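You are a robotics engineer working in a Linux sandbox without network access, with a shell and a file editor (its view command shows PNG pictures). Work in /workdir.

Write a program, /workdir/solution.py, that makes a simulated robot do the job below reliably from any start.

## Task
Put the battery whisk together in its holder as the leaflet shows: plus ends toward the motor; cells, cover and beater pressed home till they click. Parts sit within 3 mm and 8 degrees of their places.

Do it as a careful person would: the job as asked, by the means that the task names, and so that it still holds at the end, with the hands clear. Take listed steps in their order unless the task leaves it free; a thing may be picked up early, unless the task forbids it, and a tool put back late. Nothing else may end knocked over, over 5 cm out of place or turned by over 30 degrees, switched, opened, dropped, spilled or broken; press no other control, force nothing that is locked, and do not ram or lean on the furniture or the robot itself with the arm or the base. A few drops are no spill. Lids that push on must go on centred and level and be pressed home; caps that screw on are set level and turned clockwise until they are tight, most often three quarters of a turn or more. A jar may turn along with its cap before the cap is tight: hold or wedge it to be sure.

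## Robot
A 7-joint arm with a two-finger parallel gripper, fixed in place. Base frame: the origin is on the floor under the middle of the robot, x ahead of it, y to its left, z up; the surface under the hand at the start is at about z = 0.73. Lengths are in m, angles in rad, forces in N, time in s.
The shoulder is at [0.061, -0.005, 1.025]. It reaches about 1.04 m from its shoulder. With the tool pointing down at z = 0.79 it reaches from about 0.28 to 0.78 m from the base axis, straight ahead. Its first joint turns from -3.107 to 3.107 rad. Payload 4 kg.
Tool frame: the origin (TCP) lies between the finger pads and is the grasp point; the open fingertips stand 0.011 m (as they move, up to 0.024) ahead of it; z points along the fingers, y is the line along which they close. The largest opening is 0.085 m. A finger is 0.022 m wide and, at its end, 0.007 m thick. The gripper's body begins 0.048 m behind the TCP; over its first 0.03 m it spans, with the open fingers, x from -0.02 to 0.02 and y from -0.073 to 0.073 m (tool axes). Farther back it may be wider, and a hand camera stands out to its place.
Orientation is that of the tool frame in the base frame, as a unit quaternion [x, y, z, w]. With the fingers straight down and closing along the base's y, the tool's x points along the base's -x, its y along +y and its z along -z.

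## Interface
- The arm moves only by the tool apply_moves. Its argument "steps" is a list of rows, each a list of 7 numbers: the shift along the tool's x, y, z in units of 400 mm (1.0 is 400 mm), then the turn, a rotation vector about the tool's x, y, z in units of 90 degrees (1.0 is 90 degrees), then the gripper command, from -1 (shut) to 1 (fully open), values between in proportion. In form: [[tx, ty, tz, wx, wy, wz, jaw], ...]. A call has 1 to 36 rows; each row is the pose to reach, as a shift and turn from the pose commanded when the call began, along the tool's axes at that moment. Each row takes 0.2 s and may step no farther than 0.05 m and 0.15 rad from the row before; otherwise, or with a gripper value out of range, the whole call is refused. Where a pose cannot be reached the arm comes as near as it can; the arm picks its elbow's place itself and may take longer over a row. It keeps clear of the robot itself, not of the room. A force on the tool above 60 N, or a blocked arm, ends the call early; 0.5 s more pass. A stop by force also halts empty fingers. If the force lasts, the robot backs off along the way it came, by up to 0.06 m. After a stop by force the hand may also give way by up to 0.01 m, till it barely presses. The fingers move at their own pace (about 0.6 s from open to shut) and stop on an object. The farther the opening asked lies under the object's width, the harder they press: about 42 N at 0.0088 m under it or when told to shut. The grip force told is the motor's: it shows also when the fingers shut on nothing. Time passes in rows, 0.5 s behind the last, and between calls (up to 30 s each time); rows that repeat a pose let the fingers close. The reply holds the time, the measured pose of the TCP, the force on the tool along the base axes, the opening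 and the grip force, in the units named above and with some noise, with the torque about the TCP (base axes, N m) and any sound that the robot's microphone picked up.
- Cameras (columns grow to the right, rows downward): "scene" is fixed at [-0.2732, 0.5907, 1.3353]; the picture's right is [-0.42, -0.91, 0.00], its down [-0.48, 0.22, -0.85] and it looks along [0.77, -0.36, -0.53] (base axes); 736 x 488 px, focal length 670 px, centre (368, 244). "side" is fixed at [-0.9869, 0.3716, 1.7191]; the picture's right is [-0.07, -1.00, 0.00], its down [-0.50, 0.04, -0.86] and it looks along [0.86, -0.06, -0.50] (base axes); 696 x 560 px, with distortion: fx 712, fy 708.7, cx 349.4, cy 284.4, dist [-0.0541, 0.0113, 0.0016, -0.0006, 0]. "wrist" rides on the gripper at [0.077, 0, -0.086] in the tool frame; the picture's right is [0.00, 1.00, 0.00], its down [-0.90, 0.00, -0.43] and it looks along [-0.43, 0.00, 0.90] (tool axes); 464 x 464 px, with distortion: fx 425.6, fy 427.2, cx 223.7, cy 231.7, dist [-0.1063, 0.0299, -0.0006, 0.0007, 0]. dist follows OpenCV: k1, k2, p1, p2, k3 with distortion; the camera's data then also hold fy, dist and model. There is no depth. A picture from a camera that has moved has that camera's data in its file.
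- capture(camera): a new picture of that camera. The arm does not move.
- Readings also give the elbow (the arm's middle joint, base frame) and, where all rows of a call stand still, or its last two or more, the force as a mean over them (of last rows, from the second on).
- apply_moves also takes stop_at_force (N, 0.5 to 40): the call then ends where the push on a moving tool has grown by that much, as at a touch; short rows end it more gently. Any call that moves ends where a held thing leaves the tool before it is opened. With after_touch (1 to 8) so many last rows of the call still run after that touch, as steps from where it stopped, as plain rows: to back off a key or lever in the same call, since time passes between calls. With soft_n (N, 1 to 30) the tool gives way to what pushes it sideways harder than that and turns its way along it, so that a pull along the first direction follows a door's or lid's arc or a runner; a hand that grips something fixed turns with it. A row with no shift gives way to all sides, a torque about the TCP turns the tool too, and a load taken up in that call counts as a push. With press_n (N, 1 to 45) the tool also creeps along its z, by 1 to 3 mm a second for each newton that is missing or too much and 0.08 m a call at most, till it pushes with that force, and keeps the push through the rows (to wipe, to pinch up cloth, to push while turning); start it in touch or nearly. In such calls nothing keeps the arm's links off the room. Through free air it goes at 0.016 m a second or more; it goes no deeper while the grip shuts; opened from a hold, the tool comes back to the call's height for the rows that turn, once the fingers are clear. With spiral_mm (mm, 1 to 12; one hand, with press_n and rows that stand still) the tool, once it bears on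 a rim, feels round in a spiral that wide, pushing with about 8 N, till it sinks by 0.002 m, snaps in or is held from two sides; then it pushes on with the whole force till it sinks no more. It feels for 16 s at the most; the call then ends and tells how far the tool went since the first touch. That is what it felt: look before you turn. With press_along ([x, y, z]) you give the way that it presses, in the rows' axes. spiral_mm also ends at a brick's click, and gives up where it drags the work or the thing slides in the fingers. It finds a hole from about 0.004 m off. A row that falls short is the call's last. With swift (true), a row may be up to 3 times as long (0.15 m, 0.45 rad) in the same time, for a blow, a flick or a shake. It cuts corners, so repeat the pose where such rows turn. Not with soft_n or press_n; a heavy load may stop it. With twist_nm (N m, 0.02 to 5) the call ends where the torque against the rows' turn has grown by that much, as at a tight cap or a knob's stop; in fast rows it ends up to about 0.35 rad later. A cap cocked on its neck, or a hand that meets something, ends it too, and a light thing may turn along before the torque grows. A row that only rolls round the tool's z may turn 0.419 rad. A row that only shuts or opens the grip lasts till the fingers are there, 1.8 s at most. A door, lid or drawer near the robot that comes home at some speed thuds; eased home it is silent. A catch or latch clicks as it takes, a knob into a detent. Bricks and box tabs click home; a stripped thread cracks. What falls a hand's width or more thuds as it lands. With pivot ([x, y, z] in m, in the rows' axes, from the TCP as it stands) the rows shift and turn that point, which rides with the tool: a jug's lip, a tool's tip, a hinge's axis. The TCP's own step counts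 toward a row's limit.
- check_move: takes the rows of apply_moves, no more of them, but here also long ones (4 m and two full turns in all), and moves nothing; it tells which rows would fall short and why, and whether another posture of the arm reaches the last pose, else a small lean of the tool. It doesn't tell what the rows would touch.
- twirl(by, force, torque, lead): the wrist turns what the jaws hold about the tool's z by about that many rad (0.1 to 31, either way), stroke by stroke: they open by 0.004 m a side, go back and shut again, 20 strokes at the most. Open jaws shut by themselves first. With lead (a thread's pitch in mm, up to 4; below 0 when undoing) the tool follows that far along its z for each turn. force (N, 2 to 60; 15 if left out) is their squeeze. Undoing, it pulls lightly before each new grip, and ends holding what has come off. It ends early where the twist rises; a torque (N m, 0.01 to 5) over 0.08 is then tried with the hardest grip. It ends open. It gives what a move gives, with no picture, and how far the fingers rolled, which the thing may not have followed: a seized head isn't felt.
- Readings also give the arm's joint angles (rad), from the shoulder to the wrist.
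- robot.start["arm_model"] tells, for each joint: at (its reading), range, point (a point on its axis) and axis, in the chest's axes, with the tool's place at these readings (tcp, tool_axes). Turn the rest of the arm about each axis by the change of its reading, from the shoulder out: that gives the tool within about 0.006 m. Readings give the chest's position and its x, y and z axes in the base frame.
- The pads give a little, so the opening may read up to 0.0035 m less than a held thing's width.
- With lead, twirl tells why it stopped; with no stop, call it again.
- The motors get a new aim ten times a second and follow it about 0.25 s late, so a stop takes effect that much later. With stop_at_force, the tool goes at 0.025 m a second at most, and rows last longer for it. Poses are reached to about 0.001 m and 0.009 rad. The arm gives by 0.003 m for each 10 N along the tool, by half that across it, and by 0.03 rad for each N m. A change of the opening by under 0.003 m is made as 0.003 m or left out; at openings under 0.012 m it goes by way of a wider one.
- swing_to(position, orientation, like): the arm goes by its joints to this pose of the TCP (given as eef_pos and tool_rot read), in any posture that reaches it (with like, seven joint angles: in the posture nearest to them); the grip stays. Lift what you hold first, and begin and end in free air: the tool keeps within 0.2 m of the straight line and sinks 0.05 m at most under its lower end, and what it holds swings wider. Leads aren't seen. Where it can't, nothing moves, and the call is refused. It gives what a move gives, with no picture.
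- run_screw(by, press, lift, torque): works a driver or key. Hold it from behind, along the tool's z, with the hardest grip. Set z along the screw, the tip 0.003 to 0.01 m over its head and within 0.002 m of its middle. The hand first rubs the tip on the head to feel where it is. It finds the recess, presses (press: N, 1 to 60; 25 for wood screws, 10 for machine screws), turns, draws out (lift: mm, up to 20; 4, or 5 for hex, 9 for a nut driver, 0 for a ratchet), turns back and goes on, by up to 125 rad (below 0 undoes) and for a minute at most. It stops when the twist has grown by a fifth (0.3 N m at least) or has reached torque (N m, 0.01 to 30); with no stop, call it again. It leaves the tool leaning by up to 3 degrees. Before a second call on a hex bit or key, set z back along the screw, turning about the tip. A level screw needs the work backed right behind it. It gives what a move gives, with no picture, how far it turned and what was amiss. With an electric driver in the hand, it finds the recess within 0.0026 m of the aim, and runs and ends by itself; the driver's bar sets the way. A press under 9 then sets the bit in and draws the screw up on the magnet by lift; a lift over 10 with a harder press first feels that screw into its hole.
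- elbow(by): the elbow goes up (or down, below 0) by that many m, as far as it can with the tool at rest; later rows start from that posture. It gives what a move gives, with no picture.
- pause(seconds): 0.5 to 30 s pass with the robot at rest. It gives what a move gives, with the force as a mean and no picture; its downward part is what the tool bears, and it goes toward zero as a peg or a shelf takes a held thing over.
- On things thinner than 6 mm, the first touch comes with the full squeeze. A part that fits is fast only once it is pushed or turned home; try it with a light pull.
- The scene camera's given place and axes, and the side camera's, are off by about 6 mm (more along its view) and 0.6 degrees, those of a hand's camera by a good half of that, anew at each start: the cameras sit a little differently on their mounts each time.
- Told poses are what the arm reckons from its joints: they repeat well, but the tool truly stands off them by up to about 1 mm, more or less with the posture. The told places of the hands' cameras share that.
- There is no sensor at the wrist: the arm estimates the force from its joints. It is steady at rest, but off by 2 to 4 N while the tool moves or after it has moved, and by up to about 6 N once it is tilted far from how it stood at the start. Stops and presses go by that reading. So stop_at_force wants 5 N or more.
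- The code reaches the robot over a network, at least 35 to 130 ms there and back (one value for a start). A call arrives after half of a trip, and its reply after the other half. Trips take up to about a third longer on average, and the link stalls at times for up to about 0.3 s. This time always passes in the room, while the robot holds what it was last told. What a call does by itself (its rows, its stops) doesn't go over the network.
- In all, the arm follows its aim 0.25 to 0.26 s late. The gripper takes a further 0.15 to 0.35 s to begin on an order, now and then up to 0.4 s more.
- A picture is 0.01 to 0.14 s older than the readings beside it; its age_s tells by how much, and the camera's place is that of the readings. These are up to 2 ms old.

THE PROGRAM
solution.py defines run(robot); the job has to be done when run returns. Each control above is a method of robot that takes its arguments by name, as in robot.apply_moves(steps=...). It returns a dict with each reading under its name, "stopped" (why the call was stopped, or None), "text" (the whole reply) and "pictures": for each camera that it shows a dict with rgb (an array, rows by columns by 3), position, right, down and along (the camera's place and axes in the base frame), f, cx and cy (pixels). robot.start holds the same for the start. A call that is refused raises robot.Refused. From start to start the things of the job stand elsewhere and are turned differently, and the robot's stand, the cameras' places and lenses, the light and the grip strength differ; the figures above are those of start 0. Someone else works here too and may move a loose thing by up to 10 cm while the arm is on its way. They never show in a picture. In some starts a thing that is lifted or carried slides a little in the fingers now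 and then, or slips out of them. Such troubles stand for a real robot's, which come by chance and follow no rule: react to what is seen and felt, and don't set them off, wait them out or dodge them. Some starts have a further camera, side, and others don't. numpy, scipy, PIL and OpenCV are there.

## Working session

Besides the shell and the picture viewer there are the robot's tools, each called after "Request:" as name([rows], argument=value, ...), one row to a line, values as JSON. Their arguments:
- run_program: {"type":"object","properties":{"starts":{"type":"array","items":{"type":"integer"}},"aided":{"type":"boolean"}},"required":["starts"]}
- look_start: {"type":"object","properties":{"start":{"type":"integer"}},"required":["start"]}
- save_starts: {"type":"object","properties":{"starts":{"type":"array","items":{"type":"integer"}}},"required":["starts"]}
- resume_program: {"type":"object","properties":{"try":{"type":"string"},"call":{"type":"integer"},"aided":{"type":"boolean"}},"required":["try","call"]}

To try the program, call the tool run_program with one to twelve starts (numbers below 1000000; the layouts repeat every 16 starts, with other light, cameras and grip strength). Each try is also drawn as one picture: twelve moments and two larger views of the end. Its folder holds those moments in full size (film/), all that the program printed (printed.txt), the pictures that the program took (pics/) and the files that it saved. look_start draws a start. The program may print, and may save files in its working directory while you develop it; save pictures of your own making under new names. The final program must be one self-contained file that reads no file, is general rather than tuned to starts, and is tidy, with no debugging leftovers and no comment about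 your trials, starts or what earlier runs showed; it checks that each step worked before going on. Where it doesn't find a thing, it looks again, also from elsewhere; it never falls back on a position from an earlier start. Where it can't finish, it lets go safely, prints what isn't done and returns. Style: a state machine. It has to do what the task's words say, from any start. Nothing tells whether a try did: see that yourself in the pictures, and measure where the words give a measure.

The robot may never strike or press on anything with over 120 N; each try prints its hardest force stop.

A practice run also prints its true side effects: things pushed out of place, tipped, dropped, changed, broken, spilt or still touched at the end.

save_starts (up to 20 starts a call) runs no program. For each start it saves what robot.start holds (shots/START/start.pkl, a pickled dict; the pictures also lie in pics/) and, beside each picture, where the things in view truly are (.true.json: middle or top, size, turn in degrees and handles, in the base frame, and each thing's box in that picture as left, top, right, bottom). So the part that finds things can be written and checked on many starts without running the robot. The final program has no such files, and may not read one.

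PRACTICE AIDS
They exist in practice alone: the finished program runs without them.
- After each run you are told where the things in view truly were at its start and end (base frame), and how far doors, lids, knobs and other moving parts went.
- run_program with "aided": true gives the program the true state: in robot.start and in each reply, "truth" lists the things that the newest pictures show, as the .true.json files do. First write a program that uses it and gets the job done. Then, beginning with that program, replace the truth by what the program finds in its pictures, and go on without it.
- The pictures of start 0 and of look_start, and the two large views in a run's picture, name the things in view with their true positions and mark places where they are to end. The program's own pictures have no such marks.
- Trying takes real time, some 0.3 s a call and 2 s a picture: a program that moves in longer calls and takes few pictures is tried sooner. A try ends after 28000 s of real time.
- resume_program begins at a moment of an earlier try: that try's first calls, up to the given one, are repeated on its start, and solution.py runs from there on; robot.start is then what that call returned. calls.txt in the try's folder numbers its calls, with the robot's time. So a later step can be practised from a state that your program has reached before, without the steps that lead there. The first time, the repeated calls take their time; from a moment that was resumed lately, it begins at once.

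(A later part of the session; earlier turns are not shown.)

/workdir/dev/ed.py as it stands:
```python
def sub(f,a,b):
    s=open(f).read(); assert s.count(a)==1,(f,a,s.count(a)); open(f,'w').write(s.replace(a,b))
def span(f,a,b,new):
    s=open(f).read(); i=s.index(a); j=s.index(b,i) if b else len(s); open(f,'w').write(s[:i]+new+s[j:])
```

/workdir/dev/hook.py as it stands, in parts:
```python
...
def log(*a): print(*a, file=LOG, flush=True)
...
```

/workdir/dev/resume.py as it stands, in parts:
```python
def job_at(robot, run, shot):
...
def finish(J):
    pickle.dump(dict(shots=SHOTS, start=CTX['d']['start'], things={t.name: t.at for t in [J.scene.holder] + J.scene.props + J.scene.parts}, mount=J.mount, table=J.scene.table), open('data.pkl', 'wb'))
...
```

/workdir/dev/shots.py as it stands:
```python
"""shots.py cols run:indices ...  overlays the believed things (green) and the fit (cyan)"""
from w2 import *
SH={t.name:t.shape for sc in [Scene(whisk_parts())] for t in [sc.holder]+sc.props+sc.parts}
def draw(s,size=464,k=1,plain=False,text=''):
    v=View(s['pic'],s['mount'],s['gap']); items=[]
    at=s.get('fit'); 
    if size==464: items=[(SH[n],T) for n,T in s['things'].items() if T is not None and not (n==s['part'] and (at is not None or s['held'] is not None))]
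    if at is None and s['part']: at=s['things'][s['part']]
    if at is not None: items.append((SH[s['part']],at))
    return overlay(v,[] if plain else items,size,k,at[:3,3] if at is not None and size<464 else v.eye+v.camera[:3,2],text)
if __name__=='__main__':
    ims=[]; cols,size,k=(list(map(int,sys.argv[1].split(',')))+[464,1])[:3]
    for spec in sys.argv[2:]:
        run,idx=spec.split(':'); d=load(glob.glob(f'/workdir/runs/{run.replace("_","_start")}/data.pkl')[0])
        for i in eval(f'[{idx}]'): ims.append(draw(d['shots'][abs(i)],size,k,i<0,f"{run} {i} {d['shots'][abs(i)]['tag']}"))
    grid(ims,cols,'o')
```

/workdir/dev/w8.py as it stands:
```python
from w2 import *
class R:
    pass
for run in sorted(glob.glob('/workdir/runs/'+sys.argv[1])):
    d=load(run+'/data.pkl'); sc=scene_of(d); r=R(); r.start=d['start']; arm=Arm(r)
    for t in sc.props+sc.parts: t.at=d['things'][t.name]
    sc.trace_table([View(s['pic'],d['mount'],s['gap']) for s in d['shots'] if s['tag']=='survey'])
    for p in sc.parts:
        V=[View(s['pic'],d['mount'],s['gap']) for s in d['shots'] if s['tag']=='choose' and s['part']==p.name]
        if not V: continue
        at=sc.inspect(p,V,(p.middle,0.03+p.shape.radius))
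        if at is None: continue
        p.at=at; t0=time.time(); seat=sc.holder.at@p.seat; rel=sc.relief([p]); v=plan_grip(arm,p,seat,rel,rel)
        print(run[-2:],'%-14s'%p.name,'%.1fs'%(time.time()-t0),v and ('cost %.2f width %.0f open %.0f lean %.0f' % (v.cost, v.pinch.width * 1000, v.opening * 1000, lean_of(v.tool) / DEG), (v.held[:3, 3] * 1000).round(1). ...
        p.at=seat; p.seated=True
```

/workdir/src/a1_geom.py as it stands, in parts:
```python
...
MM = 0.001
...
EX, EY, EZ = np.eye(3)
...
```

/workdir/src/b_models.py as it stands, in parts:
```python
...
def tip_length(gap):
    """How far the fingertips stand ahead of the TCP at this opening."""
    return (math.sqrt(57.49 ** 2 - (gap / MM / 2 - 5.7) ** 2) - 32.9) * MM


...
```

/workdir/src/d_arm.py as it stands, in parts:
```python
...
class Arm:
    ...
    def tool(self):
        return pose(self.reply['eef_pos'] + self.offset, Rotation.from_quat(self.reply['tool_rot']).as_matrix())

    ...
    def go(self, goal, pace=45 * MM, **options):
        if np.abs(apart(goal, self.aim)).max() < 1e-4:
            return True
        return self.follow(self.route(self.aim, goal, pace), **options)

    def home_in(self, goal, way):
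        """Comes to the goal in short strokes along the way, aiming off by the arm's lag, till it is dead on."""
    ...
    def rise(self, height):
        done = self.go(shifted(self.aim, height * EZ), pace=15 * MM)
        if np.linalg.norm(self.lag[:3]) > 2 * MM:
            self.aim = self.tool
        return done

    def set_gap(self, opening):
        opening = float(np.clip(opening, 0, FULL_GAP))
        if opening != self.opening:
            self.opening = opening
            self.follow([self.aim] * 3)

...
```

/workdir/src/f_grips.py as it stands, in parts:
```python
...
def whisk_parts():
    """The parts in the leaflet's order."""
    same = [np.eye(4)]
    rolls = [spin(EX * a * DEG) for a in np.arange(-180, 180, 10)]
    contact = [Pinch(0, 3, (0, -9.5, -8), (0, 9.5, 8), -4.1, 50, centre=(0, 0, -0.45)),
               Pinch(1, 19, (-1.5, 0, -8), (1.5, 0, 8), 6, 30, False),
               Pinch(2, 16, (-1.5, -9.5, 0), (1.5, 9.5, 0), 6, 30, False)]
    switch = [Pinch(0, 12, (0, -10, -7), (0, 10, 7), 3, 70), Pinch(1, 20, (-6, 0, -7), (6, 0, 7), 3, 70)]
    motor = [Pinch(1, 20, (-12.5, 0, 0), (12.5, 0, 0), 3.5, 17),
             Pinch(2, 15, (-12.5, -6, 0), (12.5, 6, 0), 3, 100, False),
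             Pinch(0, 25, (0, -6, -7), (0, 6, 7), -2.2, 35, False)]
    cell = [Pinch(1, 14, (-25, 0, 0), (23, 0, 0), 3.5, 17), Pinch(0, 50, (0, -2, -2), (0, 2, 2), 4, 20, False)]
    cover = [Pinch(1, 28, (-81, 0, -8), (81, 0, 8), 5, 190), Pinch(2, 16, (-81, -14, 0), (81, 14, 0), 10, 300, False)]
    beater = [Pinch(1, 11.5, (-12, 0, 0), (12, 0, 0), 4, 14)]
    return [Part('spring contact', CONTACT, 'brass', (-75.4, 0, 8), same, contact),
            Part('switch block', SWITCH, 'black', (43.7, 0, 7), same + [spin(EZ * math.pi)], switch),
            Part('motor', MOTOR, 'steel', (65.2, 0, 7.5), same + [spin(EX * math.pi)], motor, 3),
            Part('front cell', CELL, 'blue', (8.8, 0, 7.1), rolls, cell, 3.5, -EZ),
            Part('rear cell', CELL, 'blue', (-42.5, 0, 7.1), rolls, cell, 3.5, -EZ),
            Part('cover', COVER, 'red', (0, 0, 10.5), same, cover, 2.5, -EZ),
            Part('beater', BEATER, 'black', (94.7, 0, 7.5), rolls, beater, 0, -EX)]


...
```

View /workdir/view/o.png

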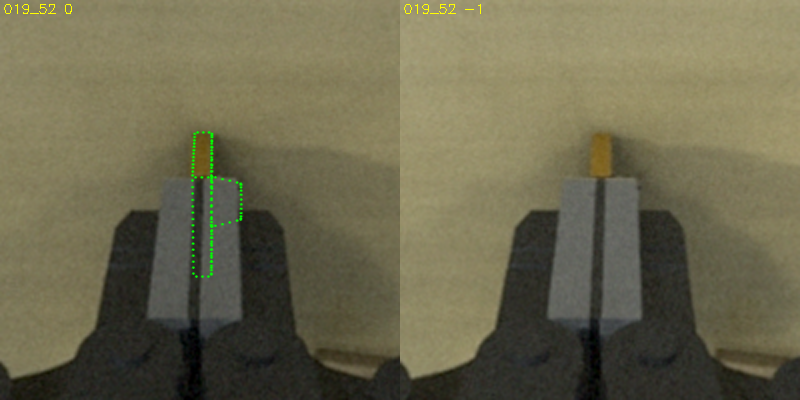

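```bash
cd /workdir; cat > dev/x3.py <<'E'

def run(robot):
    J = job_at(robot, '017_start52', 11); arm = J.arm
    p = J.part; top = 0.746
    A = arm.aim
    for depth in (4.5, 5, 5.5, 6, 6.5, 7, 7.5, 8, 4, 3.5):
        arm.set_gap(0.019)
        arm.go(A, pace=8 * MM)
        g = A.copy(); g[:2, 3] = p.at[:2, 3]; g[2, 3] = top + tip_length(0.003) - depth * MM
        arm.home_in(g, -EZ)
        z0 = arm.tool[2, 3]
        arm.set_gap(0)
        log('depth', depth, 'model %.1f -> %.1f' % ((top + tip_length(0.003) - z0) / MM, (top + tip_length(0.003) - arm.tool[2, 3]) / MM), arm.gap, arm.reply['finger_force'], arm.force)
    arm.set_gap(0.019); arm.rise(0.03)
    finish(J)
E
./mkx dev/x3.py
```

```text
(no output)
```

Request:
resume_program(try="017_start52", call=158, aided=true)

```text
start 52: the program ran to its end; ended at 341 s after 70 calls; force stops 0; side effects: none; picture: runs/020_start52/film.png
truly, at the start (base frame, m): spring contact middle [0.045, 0.714, 0.738], turned 115.0 degrees; switch block middle [-0.048, 0.575, 0.742], turned 39.0 degrees; motor middle [0.285, 0.518, 0.738], turned -131.0 degrees; cell middle [0.235, 0.573, 0.737], turned 94.0 degrees; cell middle [0.047, 0.464, 0.743], turned -97.0 degrees; whisk cover middle [0.053, 0.651, 0.738], turned 160.0 degrees; beater middle [0.269, 0.673, 0.752], turned -113.0 degrees; hopper cover middle [0.56, 0.49, 0.741], turned 180.0 degrees
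truly, at the end (base frame, m): spring contact middle [0.319, 0.615, 0.735], turned 179.0 degrees; switch block middle [-0.048, 0.575, 0.742], turned 39.0 degrees; motor middle [0.285, 0.518, 0.738], turned -131.0 degrees; cell middle [0.235, 0.573, 0.737], turned 94.0 degrees; cell middle [0.047, 0.464, 0.743], turned -97.0 degrees; whisk cover middle [0.053, 0.651, 0.738], turned 160.0 degrees; beater middle [0.269, 0.673, 0.752], turned -113.0 degrees; notched rest middle [0.25, 0.676, 0.741], turned -10.0 degrees; whisk shell middle [0.096, 0.575, 0.759], turned 0.0 degrees; mill hopper middle [0.56, 0.62, 0.751], turned 180.0 degrees; hopper cover middle [0.56, 0.49, 0.741], turned 180.0 degrees; leaflet middle [0.14, 0.839, 0.863], turned 0.0 degrees; cell board middle [0.028, 0.428, 0.737], turned -5.0 degrees; grounds drawer middle [0.66, 0.48, 0.75], turned 0.0 degrees
```

```bash
cd /workdir; cat runs/020_start52/log.txt | cut -c1-190
```

```text
depth 4.5 model 4.6 -> 4.3 0.0031 24.3 [ 2.5 -3.4  0. ]
depth 5 model 5.4 -> 5.1 0.0031 24.6 [ 2.3 -3.2  0.2]
depth 5.5 model 5.3 -> 5.2 0.0031 24.1 [ 2.3 -3.2 -0.9]
depth 6 model 6.0 -> 5.8 0.0031 24.1 [ 3.2 -2.3  0.5]
depth 6.5 model 6.7 -> 5.9 0.0031 24.4 [ 2.4 -2.1 -0.1]
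depth 7 model 6.0 -> 6.5 0.0031 24.2 [ 4.  -1.1 -1.7]
depth 7.5 model 7.2 -> 6.3 0.0031 24.2 [ 5.3 -1.7  2.5]
depth 8 model 8.7 -> 6.6 0.0031 24.5 [ 3.7 -2.6  2.3]
depth 4 model 4.1 -> 4.1 0.0 19.3 [ 2.7 -2.5  0.1]
depth 3.5 model 3.1 -> 3.2 0.0 23.4 [ 3.2 -4.3  0.7]
```

```bash
cd /workdir; ./py - <<'E'
from ed import *
sub('src/f_grips.py',"-4.1, 50, centre","-2.2, 76, centre")
E
./mk; ./py dev/w8.py '010*' | cut -c1-150 | grep -v "cost 0\.[0-4]"
```

```text
32 switch block   1.0s ('cost 20.43 width 12 open 28 lean 36', [0.0, 0.0, 28.0], array([ 0., -1.,  0.]))
46 beater         0.5s ('cost 0.57 width 12 open 28 lean 18', [8.9, 0.0, 20.6], None)
```

Request:
run_program(starts=[64,66,67,69,71,72], aided=true)

```text
start 64: the program ran to its end; ended at 756 s after 581 calls; force stops 0; side effects: none; picture: runs/021_start64/film.png
truly, at the start (base frame, m): spring contact middle [0.456, 0.53, 0.738], turned -67.0 degrees; switch block middle [0.431, 0.32, 0.736], turned 158.0 degrees; motor middle [0.578, 0.219, 0.738], turned 147.0 degrees; cell middle [0.379, 0.182, 0.737], turned -160.0 degrees; cell middle [0.422, 0.151, 0.737], turned 45.0 degrees; whisk cover middle [0.389, 0.525, 0.738], turned 133.0 degrees; beater middle [0.619, 0.334, 0.752], turned -141.0 degrees; hopper cover middle [0.707, -0.014, 0.741], turned 135.0 degrees; grounds drawer middle [0.771, -0.092, 0.75], turned -45.0 degrees; mill hopper middle [0.799, 0.078, 0.751], turned 135.0 degrees; crank grip middle [0.891, 0.014, 0.749], turned 135.0 degrees
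truly, at the end (base frame, m): spring contact middle [0.387, 0.425, 0.764], turned -45.0 degrees; switch block middle [0.469, 0.343, 0.768], turned -45.0 degrees; motor middle [0.492, 0.321, 0.764], turned 135.0 degrees; cell middle [0.409, 0.403, 0.763], turned -45.0 degrees; cell middle [0.445, 0.367, 0.763], turned -45.0 degrees; whisk cover middle [0.439, 0.374, 0.767], turned -45.0 degrees; beater middle [0.537, 0.276, 0.761], turned 109.0 degrees; notched rest middle [0.604, 0.346, 0.741], turned -38.0 degrees; whisk shell middle [0.439, 0.374, 0.759], turned -45.0 degrees; cell board middle [0.355, 0.324, 0.737], turned -47.0 degrees; leaflet middle [0.596, 0.582, 0.863], turned -43.0 degrees; mill hopper middle [0.799, 0.078, 0.751], turned 135.0 degrees; hopper cover middle [0.707, -0.014, 0.741], turned 135.0 degrees
The whisk is put together.
calls 581 t 755.5 shots 96 cpu 75 tries [5, 4, 1, 1, 1, 1, 1] mishaps 2

start 66: the program ran to its end; ended at 247 s after 173 calls; force stops 0; side effects: none; picture: runs/021_start66/film.png
truly, at the start (base frame, m): spring contact middle [0.181, 0.391, 0.738], turned 140.0 degrees; switch block middle [0.465, 0.15, 0.742], turned 172.0 degrees; motor middle [0.585, 0.129, 0.738], turned 129.0 degrees; cell middle [0.502, 0.439, 0.737], turned -165.0 degrees; cell middle [0.561, 0.234, 0.737], turned -128.0 degrees; whisk cover middle [0.343, 0.546, 0.738], turned -166.0 degrees; beater middle [0.616, 0.304, 0.752], turned -146.0 degrees; whisk shell middle [0.439, 0.374, 0.759], turned -45.0 degrees; cell board middle [0.361, 0.29, 0.737], turned -45.0 degrees; notched rest middle [0.602, 0.318, 0.741], turned -43.0 degrees; leaflet middle [0.66, 0.527, 0.863], turned -43.0 degrees
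truly, at the end (base frame, m): spring contact middle [0.395, 0.426, 0.762], turned 55.0 degrees; switch block middle [0.465, 0.15, 0.742], turned 172.0 degrees; motor middle [0.585, 0.129, 0.738], turned 129.0 degrees; cell middle [0.502, 0.439, 0.737], turned -165.0 degrees; cell middle [0.561, 0.234, 0.737], turned -128.0 degrees; whisk cover middle [0.343, 0.546, 0.738], turned -166.0 degrees; beater middle [0.616, 0.304, 0.752], turned -146.0 degrees; whisk shell middle [0.439, 0.374, 0.759], turned -45.0 degrees; cell board middle [0.361, 0.29, 0.737], turned -45.0 degrees; notched rest middle [0.602, 0.318, 0.741], turned -43.0 degrees; leaflet middle [0.66, 0.527, 0.863], turned -43.0 degrees; lolly stick middle [0.106, 0.672, 0.789], turned -45.0 degrees; lolly stick middle [0.064, 0.629, 0.789], turned -45.0 degrees; lolly stick middle [0.021, 0.587, 0.789], turned -45.0 degrees; slotted block middle [0.032, 0.661, 0.759], turned -45.0 degrees
Not done: the spring contact is not in place; the switch block is not in place; the motor is not in place; the front cell is not in place; the rear cell is not in place; the cover is not in place; the beater is not in place.
calls 173 t 246.9 shots 34 cpu 34 tries [4, 0, 0, 0, 0, 0, 0] mishaps 1

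start 67: the program ran to its end; ended at 446 s after 315 calls; force stops 0; side effects: none; picture: runs/021_start67/film.png
truly, at the start (base frame, m): spring contact middle [0.604, 0.449, 0.738], turned 61.0 degrees; switch block middle [0.586, 0.495, 0.742], turned -13.0 degrees; motor middle [0.59, 0.123, 0.738], turned 116.0 degrees; cell middle [0.677, 0.283, 0.737], turned 8.0 degrees; cell middle [0.409, 0.286, 0.737], turned -30.0 degrees; whisk cover middle [0.491, 0.545, 0.738], turned 30.0 degrees; beater middle [0.692, 0.393, 0.752], turned -136.0 degrees; cell board middle [0.502, 0.29, 0.737], turned -45.0 degrees; hopper cover middle [0.849, -0.014, 0.741], turned 135.0 degrees; whisk shell middle [0.581, 0.374, 0.759], turned -45.0 degrees
truly, at the end (base frame, m): spring contact middle [0.529, 0.426, 0.764], turned -45.0 degrees; switch block middle [0.612, 0.343, 0.768], turned -45.0 degrees; motor middle [0.633, 0.321, 0.764], turned 135.0 degrees; cell middle [0.587, 0.367, 0.763], turned -45.0 degrees; cell middle [0.551, 0.403, 0.763], turned -45.0 degrees; whisk cover middle [0.58, 0.374, 0.767], turned -45.0 degrees; beater middle [0.678, 0.275, 0.76], turned -151.0 degrees; whisk shell middle [0.58, 0.374, 0.759], turned -45.0 degrees; notched rest middle [0.676, 0.404, 0.741], turned -33.0 degrees; cell board middle [0.502, 0.29, 0.737], turned -45.0 degrees; leaflet middle [0.81, 0.507, 0.863], turned -44.0 degrees; mill hopper middle [0.94, 0.078, 0.751], turned 135.0 degrees; hopper cover middle [0.849, -0.014, 0.741], turned 135.0 degrees
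The whisk is put together.
calls 315 t 446.1 shots 59 cpu 48 tries [1, 1, 1, 1, 1, 1, 1] mishaps 0

start 69: the program ran to its end; ended at 498 s after 346 calls; force stops 0; side effects: none; picture: runs/021_start69/film.png
truly, at the start (base frame, m): spring contact middle [0.388, 0.331, 0.738], turned 166.0 degrees; switch block middle [0.349, 0.384, 0.742], turned 34.0 degrees; motor middle [0.502, 0.112, 0.738], turned 141.0 degrees; cell middle [0.493, 0.237, 0.737], turned 134.0 degrees; cell middle [0.566, 0.212, 0.737], turned 76.0 degrees; whisk cover middle [0.406, 0.577, 0.738], turned -51.0 degrees; beater middle [0.623, 0.302, 0.752], turned -150.0 degrees; whisk shell middle [0.439, 0.374, 0.759], turned -45.0 degrees; cell board middle [0.361, 0.29, 0.737], turned -45.0 degrees; notched rest middle [0.61, 0.316, 0.741], turned -47.0 degrees
truly, at the end (base frame, m): spring contact middle [0.388, 0.425, 0.764], turned -45.0 degrees; switch block middle [0.47, 0.343, 0.768], turned -45.0 degrees; motor middle [0.492, 0.321, 0.764], turned 135.0 degrees; cell middle [0.41, 0.404, 0.763], turned -46.0 degrees; cell middle [0.446, 0.368, 0.763], turned -45.0 degrees; whisk cover middle [0.439, 0.374, 0.767], turned -45.0 degrees; beater middle [0.537, 0.276, 0.761], turned 99.0 degrees; notched rest middle [0.61, 0.316, 0.741], turned -47.0 degrees; whisk shell middle [0.439, 0.374, 0.759], turned -45.0 degrees; cell board middle [0.36, 0.29, 0.737], turned -45.0 degrees; leaflet middle [0.657, 0.529, 0.863], turned -45.0 degrees; mill hopper middle [0.799, 0.078, 0.751], turned 135.0 degrees; hopper cover middle [0.707, -0.014, 0.741], turned 135.0 degrees
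The whisk is put together.
calls 346 t 497.8 shots 62 cpu 53 tries [1, 1, 2, 1, 1, 1, 1] mishaps 1

start 71: the program ran to its end; ended at 443 s after 335 calls; force stops 0; side effects: none; picture: runs/021_start71/film.png
truly, at the start (base frame, m): spring contact middle [0.564, 0.168, 0.738], turned 170.0 degrees; switch block middle [0.573, 0.352, 0.742], turned 68.0 degrees; motor middle [0.542, 0.258, 0.738], turned 172.0 degrees; cell middle [0.489, 0.311, 0.737], turned -21.0 degrees; cell middle [0.479, 0.159, 0.737], turned 119.0 degrees; whisk cover middle [0.46, 0.552, 0.738], turned -50.0 degrees; beater middle [0.627, 0.403, 0.752], turned -141.0 degrees; cell board middle [0.361, 0.361, 0.737], turned -45.0 degrees; whisk shell middle [0.439, 0.445, 0.759], turned -45.0 degrees; hopper cover middle [0.707, 0.057, 0.741], turned 135.0 degrees; notched rest middle [0.612, 0.415, 0.741], turned -38.0 degrees
truly, at the end (base frame, m): spring contact middle [0.387, 0.496, 0.764], turned -45.0 degrees; switch block middle [0.47, 0.414, 0.768], turned -44.0 degrees; motor middle [0.492, 0.392, 0.764], turned 135.0 degrees; cell middle [0.446, 0.438, 0.763], turned -45.0 degrees; cell middle [0.41, 0.474, 0.763], turned -45.0 degrees; whisk cover middle [0.439, 0.445, 0.767], turned -45.0 degrees; beater middle [0.537, 0.347, 0.76], turned -159.0 degrees; notched rest middle [0.612, 0.415, 0.741], turned -38.0 degrees; whisk shell middle [0.439, 0.445, 0.759], turned -45.0 degrees; cell board middle [0.361, 0.361, 0.737], turned -45.0 degrees; leaflet middle [0.63, 0.6, 0.863], turned -45.0 degrees; mill hopper middle [0.799, 0.148, 0.751], turned 135.0 degrees; hopper cover middle [0.707, 0.057, 0.741], turned 135.0 degrees
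The whisk is put together.
calls 335 t 443.2 shots 59 cpu 53 tries [1, 1, 1, 1, 1, 1, 1] mishaps 0

start 72: the program ran to its end; ended at 491 s after 344 calls; force stops 0; side effects: none; picture: runs/021_start72/film.png
truly, at the start (base frame, m): spring contact middle [0.368, 0.26, 0.738], turned 92.0 degrees; switch block middle [0.626, 0.119, 0.742], turned -93.0 degrees; motor middle [0.591, 0.169, 0.738], turned 170.0 degrees; cell middle [0.645, 0.22, 0.737], turned 72.0 degrees; cell middle [0.439, 0.225, 0.741], turned 56.0 degrees; whisk cover middle [0.337, 0.453, 0.738], turned 52.0 degrees; beater middle [0.657, 0.351, 0.752], turned -150.0 degrees; lolly stick middle [0.092, 0.587, 0.789], turned -45.0 degrees; cell board middle [0.458, 0.286, 0.737], turned -52.0 degrees; lolly stick middle [0.134, 0.629, 0.789], turned -45.0 degrees; whisk shell middle [0.51, 0.374, 0.759], turned -45.0 degrees; lolly stick middle [0.177, 0.672, 0.789], turned -45.0 degrees; slotted block middle [0.103, 0.661, 0.759], turned -45.0 degrees; lolly stick middle [0.028, 0.651, 0.789], turned -45.0 degrees
truly, at the end (base frame, m): spring contact middle [0.458, 0.426, 0.764], turned -45.0 degrees; switch block middle [0.541, 0.343, 0.768], turned 135.0 degrees; motor middle [0.563, 0.321, 0.764], turned 136.0 degrees; cell middle [0.516, 0.367, 0.763], turned -45.0 degrees; cell middle [0.48, 0.403, 0.763], turned -45.0 degrees; whisk cover middle [0.51, 0.374, 0.767], turned -45.0 degrees; beater middle [0.608, 0.277, 0.76], turned 171.0 degrees; notched rest middle [0.644, 0.366, 0.741], turned -47.0 degrees; whisk shell middle [0.51, 0.374, 0.759], turned -45.0 degrees; cell board middle [0.458, 0.286, 0.737], turned -52.0 degrees; leaflet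 middle [0.688, 0.54, 0.863], turned -40.0 degrees; mill hopper middle [0.87, 0.078, 0.751], turned 135.0 degrees; hopper cover middle [0.778, -0.014, 0.741], turned 135.0 degrees
The whisk is put together.
calls 344 t 490.9 shots 69 cpu 58 tries [1, 1, 1, 1, 1, 1, 2] mishaps 0
```

```bash
cd /workdir; cut -c1-200 runs/021_start66/log.txt | grep -v "each"; cut -c1-170 runs/021_start64/log.txt | grep -v "each" | head -120
```

```text
#0 s0 FIND_HOLDER None
#5 s2 SURVEY None
#29 s10 TAKE_STOCK None
#29 s10 CALIBRATE None
#42 s14 TAKE_STOCK None
#42 s14 CHOOSE None
#42 s14 LOCATE spring contact
   fit 2.23 rival 2.11 at [-193.  -170.1  -17.1] up [-0.  0.  1.] yaw -175
   offset [-117.6 -170.1 -25.1 | -0.3 -0.1 -175.4]
#48 s16 GRIP spring contact
   plan ('cost 0.66 width 3 open 19 lean 0', [0.0, 0.0, 26.2], None, '', 'bite 1.00')
   hover [0.3 0.3 0.0 | 0.0 -0.0 0.1]
   arrived True [0.2 -0.6 -0.4 | -0.0 0.4 -0.1]
   gap (0.0031, 28.6, array([-0.3, -1.4,  1.5]))
#56 s17 SEAT spring contact
   #57 apply_moves stopped in row 4: the held thing left the tool; the commanded pose is now the measured one None  [0.1834, 0.39, 0.8309] [-1.4, -0.4, 0.2] [0.812, 0.639, -0.661, 1.929, 0.569, 0.763,
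   MISHAP ['seat', 'hover', 'travel', 'go', 'follow']
#57 s17 RECOVER spring contact
#58 s17 LOCATE spring contact
   fit 2.32 rival 2.32 at [-210.8 -171.9  -18.6] up [-0.76  0.01  0.66] yaw 6
   offset [-135.4 -171.9 -26.6 | -1.8 49.3 5.1]
#65 s19 GRIP spring contact
   plan ('cost 10.39 width 19 open 35 lean 19', [-0.0, 0.0, 22.5], [0.0, 0.0, 1.0], '', 'bite 1.00')
   hover [0.4 -0.1 -0.0 | 0.0 0.0 -0.0]
   arrived True [0.0 0.3 -0.6 | -0.0 0.2 -0.2]
   gap (0.0189, 26.1, array([ 0.4, -1.2,  0.7]))
#73 s20 PARK spring contact
   load 2.44 [-0.3 -0.0 0.1 | 0.0 1.2 -0.0] 1.93 [-4.5 0.0 6.0 | 0.0 9.6 -0.0] gap 0.0189
   parked [0.5 -0.0 -0.7 | 0.0 -0.1 0.4]
#84 s21 CHOOSE spring contact
#84 s21 LOCATE spring contact
   fit 2.28 rival 1.95 at [-212.8 -155.8  -17.1] up [-0. -0.  1.] yaw 44
   offset [-137.4 -155.8 -25.1 | 0.0 0.2 44.0]
#91 s23 GRIP spring contact
   plan ('cost 0.01 width 3 open 19 lean 0', [0.0, 0.0, 26.2], None, '', 'bite 1.00')
   hover [0.1 -0.1 -0.0 | 0.0 0.0 0.3]
   arrived True [0.4 -0.7 0.2 | -0.2 0.0 -0.1]
   gap (0.0084, 32.8, array([-0.8, -0.4,  2.4]))
#100 s24 LOCATE spring contact
   fit 1.94 rival 1.83 at [-214.4 -157.6  -17.1] up [0. 0. 1.] yaw 45
   offset [-139.0 -157.6 -25.1 | 0.0 0.2 44.6]
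#107 s26 GRIP spring contact
   plan ('cost 0.01 width 3 open 19 lean 0', [0.0, 0.0, 26.2], None, '', 'bite 1.00')
   hover [0.0 0.4 -0.0 | 0.0 0.0 0.5]
   arrived True [0.2 0.0 -0.8 | 0.5 -0.2 -0.0]
   gap (0.004, 29.2, array([1.4, 1.6, 3.2]))
#115 s27 SEAT spring contact
   load 0.83 [0.1 -0.0 0.0 | 0.0 -0.1 -0.0] 0.59 [-4.2 -0.0 4.2 | 0.0 19.6 -0.0] gap 0.0037
   shell [-0.1 0.0 -0.0 | 0.0 0.0 0.1]
   sink 0.009 True [-0.2 -0.7 -0.3 | -0.1 -0.3 0.2] [-0.91  0.07  1.2 ]
   sink 0.0035 True [-0.2 0.8 3.9 | 0.1 0.4 -0.4] [-0.18 -2.47  8.8 ]
   load 0.71 [0.1 -0.0 0.0 | 0.0 -0.1 -0.0] 0.49 [-4.0 -0.0 4.0 | 0.0 17.8 -0.0] gap 0.0037
   shell [-0.3 -0.3 -0.0 | 0.0 0.0 0.0]
   sink 0.009 True [-0.3 -0.4 0.2 | 0.1 0.2 0.2] [-0.14  0.43  0.9 ]
   sink 0.0035 True [-0.1 0.5 3.8 | -0.1 -0.1 0.2] [-1.39 -2.68  7.11]
   load 0.59 [0.0 -0.0 0.0 | 0.0 -0.0 -0.0] 0.60 [-5.4 -0.0 5.7 | -0.0 17.4 0.0] gap 0.0037
   shell [-0.0 -0.2 -0.0 | 0.0 0.0 0.1]
   sink 0.009 True [0.1 0.1 -0.2 | 0.1 0.0 -0.1] [-1.12 -0.28  2.5 ]
   sink 0.0035 True [0.3 0.3 1.3 | 0.2 0.0 -0.0] [ 0.16 -0.28  4.5 ]
   sink 0 True [0.3 0.8 4.4 | 0.4 0.1 -0.1] [0.31 0.01 8.2 ]
   load 0.67 [-0.2 -0.0 -0.0 | -0.0 0.1 0.0] 0.81 [-3.2 -0.0 3.6 | 0.0 -18.9 0.0] gap 0.0037
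   shell [-0.3 -0.3 0.0 | 0.0 0.0 0.0]
   sink 0.009 True [-0.2 0.5 0.4 | -0.1 0.0 0.3] [ 0.22 -0.21  1.2 ]
   sink 0.0035 True [-0.2 -0.4 -0.9 | 0.0 -0.0 -0.3] [-0.85 -1.13  1.  ]
   sink 0 True [-0.2 -0.6 -0.5 | 0.0 -0.0 -0.2] [-0.84 -0.28  2.5 ]
#153 s31 CHECK spring contact
   fit 1.98 rival 1.98 at [-68.    3.9   8.3] up [-0.72 -0.69  0.  ] yaw 99
   offset [7.4 3.9 0.3 | -100.7 -49.8 107.9]
#160 s33 GRIP spring contact
   plan ('cost 17.09 width 16 open 32 lean 6', [-0.0, 0.0, 24.5], [-0.87, -0.3, 0.4], 'graze', 'bite 1.00')
   hover [0.2 0.0 -0.0 | 0.0 -0.0 0.1]
   arrived True [-0.9 -0.3 1.2 | 0.2 0.1 0.0]
   gap (0.0161, 29.7, array([1.6, 1.7, 2.1]))
#168 s34 PARK spring contact
#168 s34 LEAVE spring contact
   #169 apply_moves stopped in row 3: the force on the tool changed by as much as was asked; the commanded pose now lies on the row's line, as far along as the tool got None  [0.3929, 0.4233, 0.7882] 
#0 s0 FIND_HOLDER None
#11 s4 SURVEY None
#35 s12 TAKE_STOCK None
#35 s12 CALIBRATE None
   #45 elbow None None REACH [0.446, 0.367, 0.8579] [0.0, -1.0, -1.0] [0.691, 0.714, -0.115, 1.459, 0.093, 0.976, 1.785]
#49 s16 TAKE_STOCK None
#49 s16 CHOOSE None
#49 s16 LOCATE spring contact
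   fit 1.79 rival 1.64 at [-100.8  123.8  -18.4] up [0. 0. 1.] yaw -22
   offset [-25.4 123.8 -26.4 | -0.1 -0.1 -22.2]
   ends [0.17 0.09]
   fit 1.63 rival 1.52 at [-154.6   72.3  -18.3] up [ 0. -0.  1.] yaw 178
#56 s18 GRIP spring contact
   plan ('cost 0.01 width 3 open 19 lean 0', [0.0, 0.0, 26.2], None, '', 'bite 1.00')
   hover [0.0 0.0 -0.0 | -0.0 -0.0 0.0]
   arrived True [0.2 -0.7 -0.9 | -0.1 -0.0 0.1]
   gap (0.0032, 30.9, array([-0.3,  0.5, -1.6]))
#64 s19 SEAT spring contact
   load 1.52 [0.5 -0.0 0.0 | 0.0 0.3 -0.0] 1.11 [-2.2 -0.0 4.8 | 0.0 1.3 -0.0] gap 0.0032
   shell [-0.1 0.0 -0.0 | 0.0 0.0 0.0]
   #69 apply_moves stopped in row 3: the held thing left the tool; the commanded pose is now the measured one None  [0.3862, 0.4275, 0.8004] [-0.9, 0.6, -0.7] [1.025, 0.8
   MISHAP ['seat', 'lower', 'home_in', 'follow']
#69 s20 RECOVER spring contact
#70 s20 LOCATE spring contact
   fit 1.99 rival 1.98 at [-64.    0.8   6.5] up [-0.83 -0.56  0.02] yaw 121
   offset [11.4 0.8 -1.5 | -105.1 -65.4 126.0]
#77 s22 GRIP spring contact
   plan ('cost 17.09 width 16 open 32 lean 3', [-0.0, 0.0, 24.5], [-0.87, -0.3, 0.4], 'graze', 'bite 1.00')
   hover [0.1 -0.0 0.0 | -0.0 0.0 0.0]
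   arrived True [-0.0 -0.0 -0.1 | -0.1 0.3 0.3]
   gap (0.0165, 34.4, array([-0.3, -0.3,  1.2]))
#85 s23 PARK spring contact
   load 1.04 [-0.1 -0.0 -0.0 | -0.0 2.1 0.0] 0.95 [-1.4 0.0 2.1 | -0.0 2.9 0.0] gap 0.0165
   parked [0.5 0.0 -1.1 | -0.0 0.2 -0.4]
#98 s24 CHOOSE spring contact
#98 s24 LOCATE spring contact
   fit 2.00 rival 2.00 at [-159.7  -12.4  -19.7] up [-1.  0. -0.] yaw -55
   offset [-84.3 -12.4 -27.7 | 112.3 26.8 -112.2]
#106 s26 GRIP spring contact
   plan ('cost 12.26 width 19 open 35 lean 45', [-1.2, 0.0, 23.6], [0.0, 0.0, 1.0], 'graze', 'bite 1.00')
   hover [-0.7 -0.2 -0.0 | -0.0 -0.0 -0.2]
   arrived True [0.6 -0.3 1.2 | -0.1 0.1 -0.2]
   gap (0.0187, 34.9, array([-0.9, -0.8,  2.4]))
#114 s27 PARK spring contact
   load 2.11 [-0.2 0.0 0.1 | -0.0 0.1 0.0] 1.22 [-4.2 -0.0 7.9 | -0.0 -18.3 0.0] gap 0.0187
   parked [-0.3 0.5 -0.8 | 0.2 0.1 -0.1]
#127 s28 CHOOSE spring contact
#127 s28 LOCATE spring contact
   fit 2.08 rival 1.87 at [-169.6  -28.5  -18.2] up [-0.  0.  1.] yaw 164
   offset [-94.2 -28.5 -26.2 | -0.1 0.1 164.5]
#135 s30 GRIP spring contact
   plan ('cost 0.39 width 3 open 19 lean 0', [0.0, 0.0, 26.2], None, '', 'bite 1.00')
   hover [-0.3 -0.0 -0.0 | 0.0 0.0 -0.2]
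   arrived True [0.5 -0.2 -0.1 | 0.0 -0.1 0.0]
   gap (0.0035, 31.0, array([-0.8,  0.2, -0.2]))
#143 s31 SEAT spring contact
   load 0.62 [-0.2 -0.0 -0.0 | 0.0 0.4 -0.0] 0.30 [-0.4 -0.0 0.3 | 0.0 19.3 -0.0] gap 0.0035
   shell [-0.1 -0.3 0.0 | 0.0 0.0 -0.0]
   sink 0.009 True [0.1 -0.1 -0.2 | -0.3 0.2 -0.3] [-0.71 -0.85 -1.1 ]
   sink 0.0035 True [-0.2 0.7 3.8 | 0.5 0.2 -0.1] [-0.08 -2.32  5.1 ]
   load 0.57 [0.1 0.0 0.0 | -0.0 0.4 -0.0] 0.11 [0.8 -0.0 -5.1 | 0.0 -23.9 -0.0] gap 0.0035
   shell [0.2 -0.4 0.0 | 0.0 0.0 -0.0]
   sink 0.009 True [-0.4 -0.3 -0.2 | -0.1 -0.1 -0.1] [ 0.14 -0.43 -0.3 ]
   sink 0.0035 True [-0.3 0.6 3.8 | 0.5 0.1 0.0] [-0.44 -2.39  6.2 ]
   load 0.68 [0.2 0.0 0.0 | -0.0 0.7 0.0] 0.40 [-2.0 -0.0 0.3 | 0.0 33.2 -0.0] gap 0.0035
   shell [-0.2 0.2 -0.0 | 0.0 0.0 -0.0]
   sink 0.009 True [-0.1 0.1 0.2 | 0.0 0.2 0.1] [-0.21  0.07 -1.2 ]
   sink 0.0035 True [-0.4 0.4 3.8 | 0.2 -0.5 0.1] [-0.15 -1.69  4.2 ]
   load 0.68 [0.2 0.0 0.1 | -0.0 1.0 0.0] 0.38 [-5.2 -0.0 4.3 | 0.0 30.8 -0.0] gap 0.0035
   shell [0.0 -0.1 0.0 | -0.0 0.0 0.0]
   sink 0.009 True [-0.1 0.1 0.4 | 0.2 0.1 0.0] [-0.99 -1.41 -0.9 ]
   sink 0.0035 True [-0.2 0.9 3.7 | 0.0 -0.2 0.0] [ 0.2  -3.31  5.61]
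   load 0.70 [0.1 -0.0 0.0 | 0.0 0.5 -0.0] 0.35 [-6.2 -0.0 5.2 | 0.0 30.0 -0.0] gap 0.0035
   shell [-0.2 -0.1 0.0 | 0.0 0.0 -0.0]
   sink 0.009 True [-0.1 -0.1 -0.4 | 0.1 0.2 0.1] [-1.06 -0.78 -0.2 ]
   sink 0.0035 True [-0.6 0.8 4.2 | 0.2 -0.5 0.1] [-0.58 -2.67  6.2 ]
   load 0.68 [-0.0 -0.0 0.0 | 0.0 0.1 -0.0] 0.40 [-4.2 -0.0 2.7 | 0.0 28.1 -0.0] gap 0.0032
   shell [-0.0 -0.0 0.0 | 0.0 0.0 -0.0]
   sink 0.009 True [0.5 0.7 0.7 | -0.3 0.3 -0.4] [-1.06 -1.49 -1.8 ]
   sink 0.0035 True [-0.3 0.6 3.8 | 0.4 -0.2 0.2] [-0.58 -2.53  6.8 ]
   load 0.73 [0.0 0.0 0.0 | -0.0 0.1 0.0] 0.36 [-5.7 -0.0 7.0 | 0.0 -7.4 -0.0] gap 0.0032
   shell [0.2 -0.0 0.0 | 0.0 0.0 0.0]
   sink 0.009 True [-0.1 0.0 0.4 | 0.4 -0.2 -0.3] [-0.85 -1.13 -1.3 ]
   sink 0.0035 True [-0.1 1.0 3.8 | -0.2 0.1 0.1] [ 0.13 -3.38  6.91]
   load 0.68 [0.0 0.0 0.0 | -0.0 0.0 0.0] 0.35 [-5.5 -0.0 2.6 | 0.0 37.3 -0.0] gap 0.0032
   shell [-0.1 0.2 0.0 | 0.0 0.0 0.0]
   sink 0.009 True [0.1 0.2 -0.1 | -0.0 0.0 0.1] [-0.64 -0.5  -1.1 ]
   sink 0.0035 True [-0.2 0.6 3.7 | 0.1 -0.0 0.1] [ 0.63 -1.76  5.5 ]
#198 s39 PARK spring contact
   load 0.87 [0.0 0.0 -0.0 | 0.0 -0.4 0.0] 0.55 [-7.6 0.0 9.3 | 0.0 8.4 -0.0] gap 0.0032
   #208 apply_moves stopped in row 2: the force on the tool changed by as much as was asked; the commanded pose now lies on the row's line, as far along as the tool got N
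   parked [-0.2 0.8 -1.5 | -0.1 0.4 0.2]
#211 s40 CHOOSE spring contact
#211 s40 LOCATE spring contact
   fit 1.78 rival 1.50 at [-155.6   13.1  -18.2] up [0. 0. 1.] yaw 15
   offset [-80.2 13.1 -26.2 | -0.1 -0.1 14.8]
   ends [0.3  0.18]
   fit 1.81 rival 1.62 at [-100.9   69.8  -18.3] up [-0.  0.  1.] yaw -2
#218 s42 GRIP spring contact
   plan ('cost 0.01 width 3 open 19 lean 0', [0.0, 0.0, 26.2], None, '', 'bite 1.00')
   hover [-0.5 0.3 -0.0 | -0.0 -0.0 0.5]
   arrived True [-0.3 0.2 0.2 | 0.2 -0.0 -0.1]
   gap (0.0035, 31.3, array([-2.3,  1.1,  1.6]))
#226 s43 SEAT spring contact
   load 0.82 [-0.3 -0.0 -0.0 | -0.0 0.9 -0.0] 0.62 [0.1 -0.0 -0.8 | 0.0 20.7 -0.0] gap 0.0032
   shell [0.1 -0.0 0.0 | 0.0 0.0 0.0]
   sink 0.009 True [-0.1 -0.1 0.7 | 0.0 -0.0 0.1] [-1.06 -0.78 -1.7 ]
   sink 0.0035 True [-0.1 0.8 3.5 | 0.3 -0.1 0.1] [-0.93 -1.75  6.4 ]
   load 0.86 [0.1 -0.0 0.0 | 0.0 0.7 -0.0] 0.54 [-3.3 -0.0 4.5 | 0.0 -0.2 -0.0] gap 0.0032
   shell [-0.2 -0.0 0.0 | 0.0 0.0 -0.0]
   sink 0.009 True [-0.2 -0.2 -0.2 | 0.3 -0.1 0.1] [-0.57 -0.99 -0.6 ]
   sink 0.0035 True [-0.1 1.2 3.1 | 0.2 -0.3 0.1] [-0.79 -1.9   4.7 ]
   load 0.72 [0.0 -0.0 0.0 | 0.0 0.2 -0.0] 0.52 [-6.0 -0.0 7.6 | 0.0 14.6 -0.0] gap 0.0032
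   shell [-0.2 0.1 -0.0 | 0.0 0.0 -0.0]
   sink 0.009 True [-0.7 -0.4 -0.3 | 0.2 0.1 0.1] [ 0.28 -0.85  0.7 ]
   sink 0.0035 True [0.3 0.8 3.3 | -0.2 -0.3 0.1] [ 1.12 -1.26  5.7 ]
   load 0.90 [0.3 -0.0 0.0 | 0.0 0.4 -0.0] 0.68 [-0.6 -0.0 0.9 | 0.0 17.1 -0.0] gap 0.0032
   shell [-0.3 0.1 -0.0 | 0.0 0.0 0.0]
   sink 0.009 True [0.2 0.2 -0.2 | -0.1 0.2 0.0] [-0.43 -1.98 -1.2 ]
   sink 0.0035 True [0.2 0.1 -0.3 | -0.1 0.2 0.0] [ 0.14 -1.42 -1.4 ]
```

```bash
cd /workdir; ./py dev/shots.py 4,100,3 021_64:19,-19,31,-31,43,-43,39,-39 021_66:27,-27,30,-30
```

```text
(no output)
```

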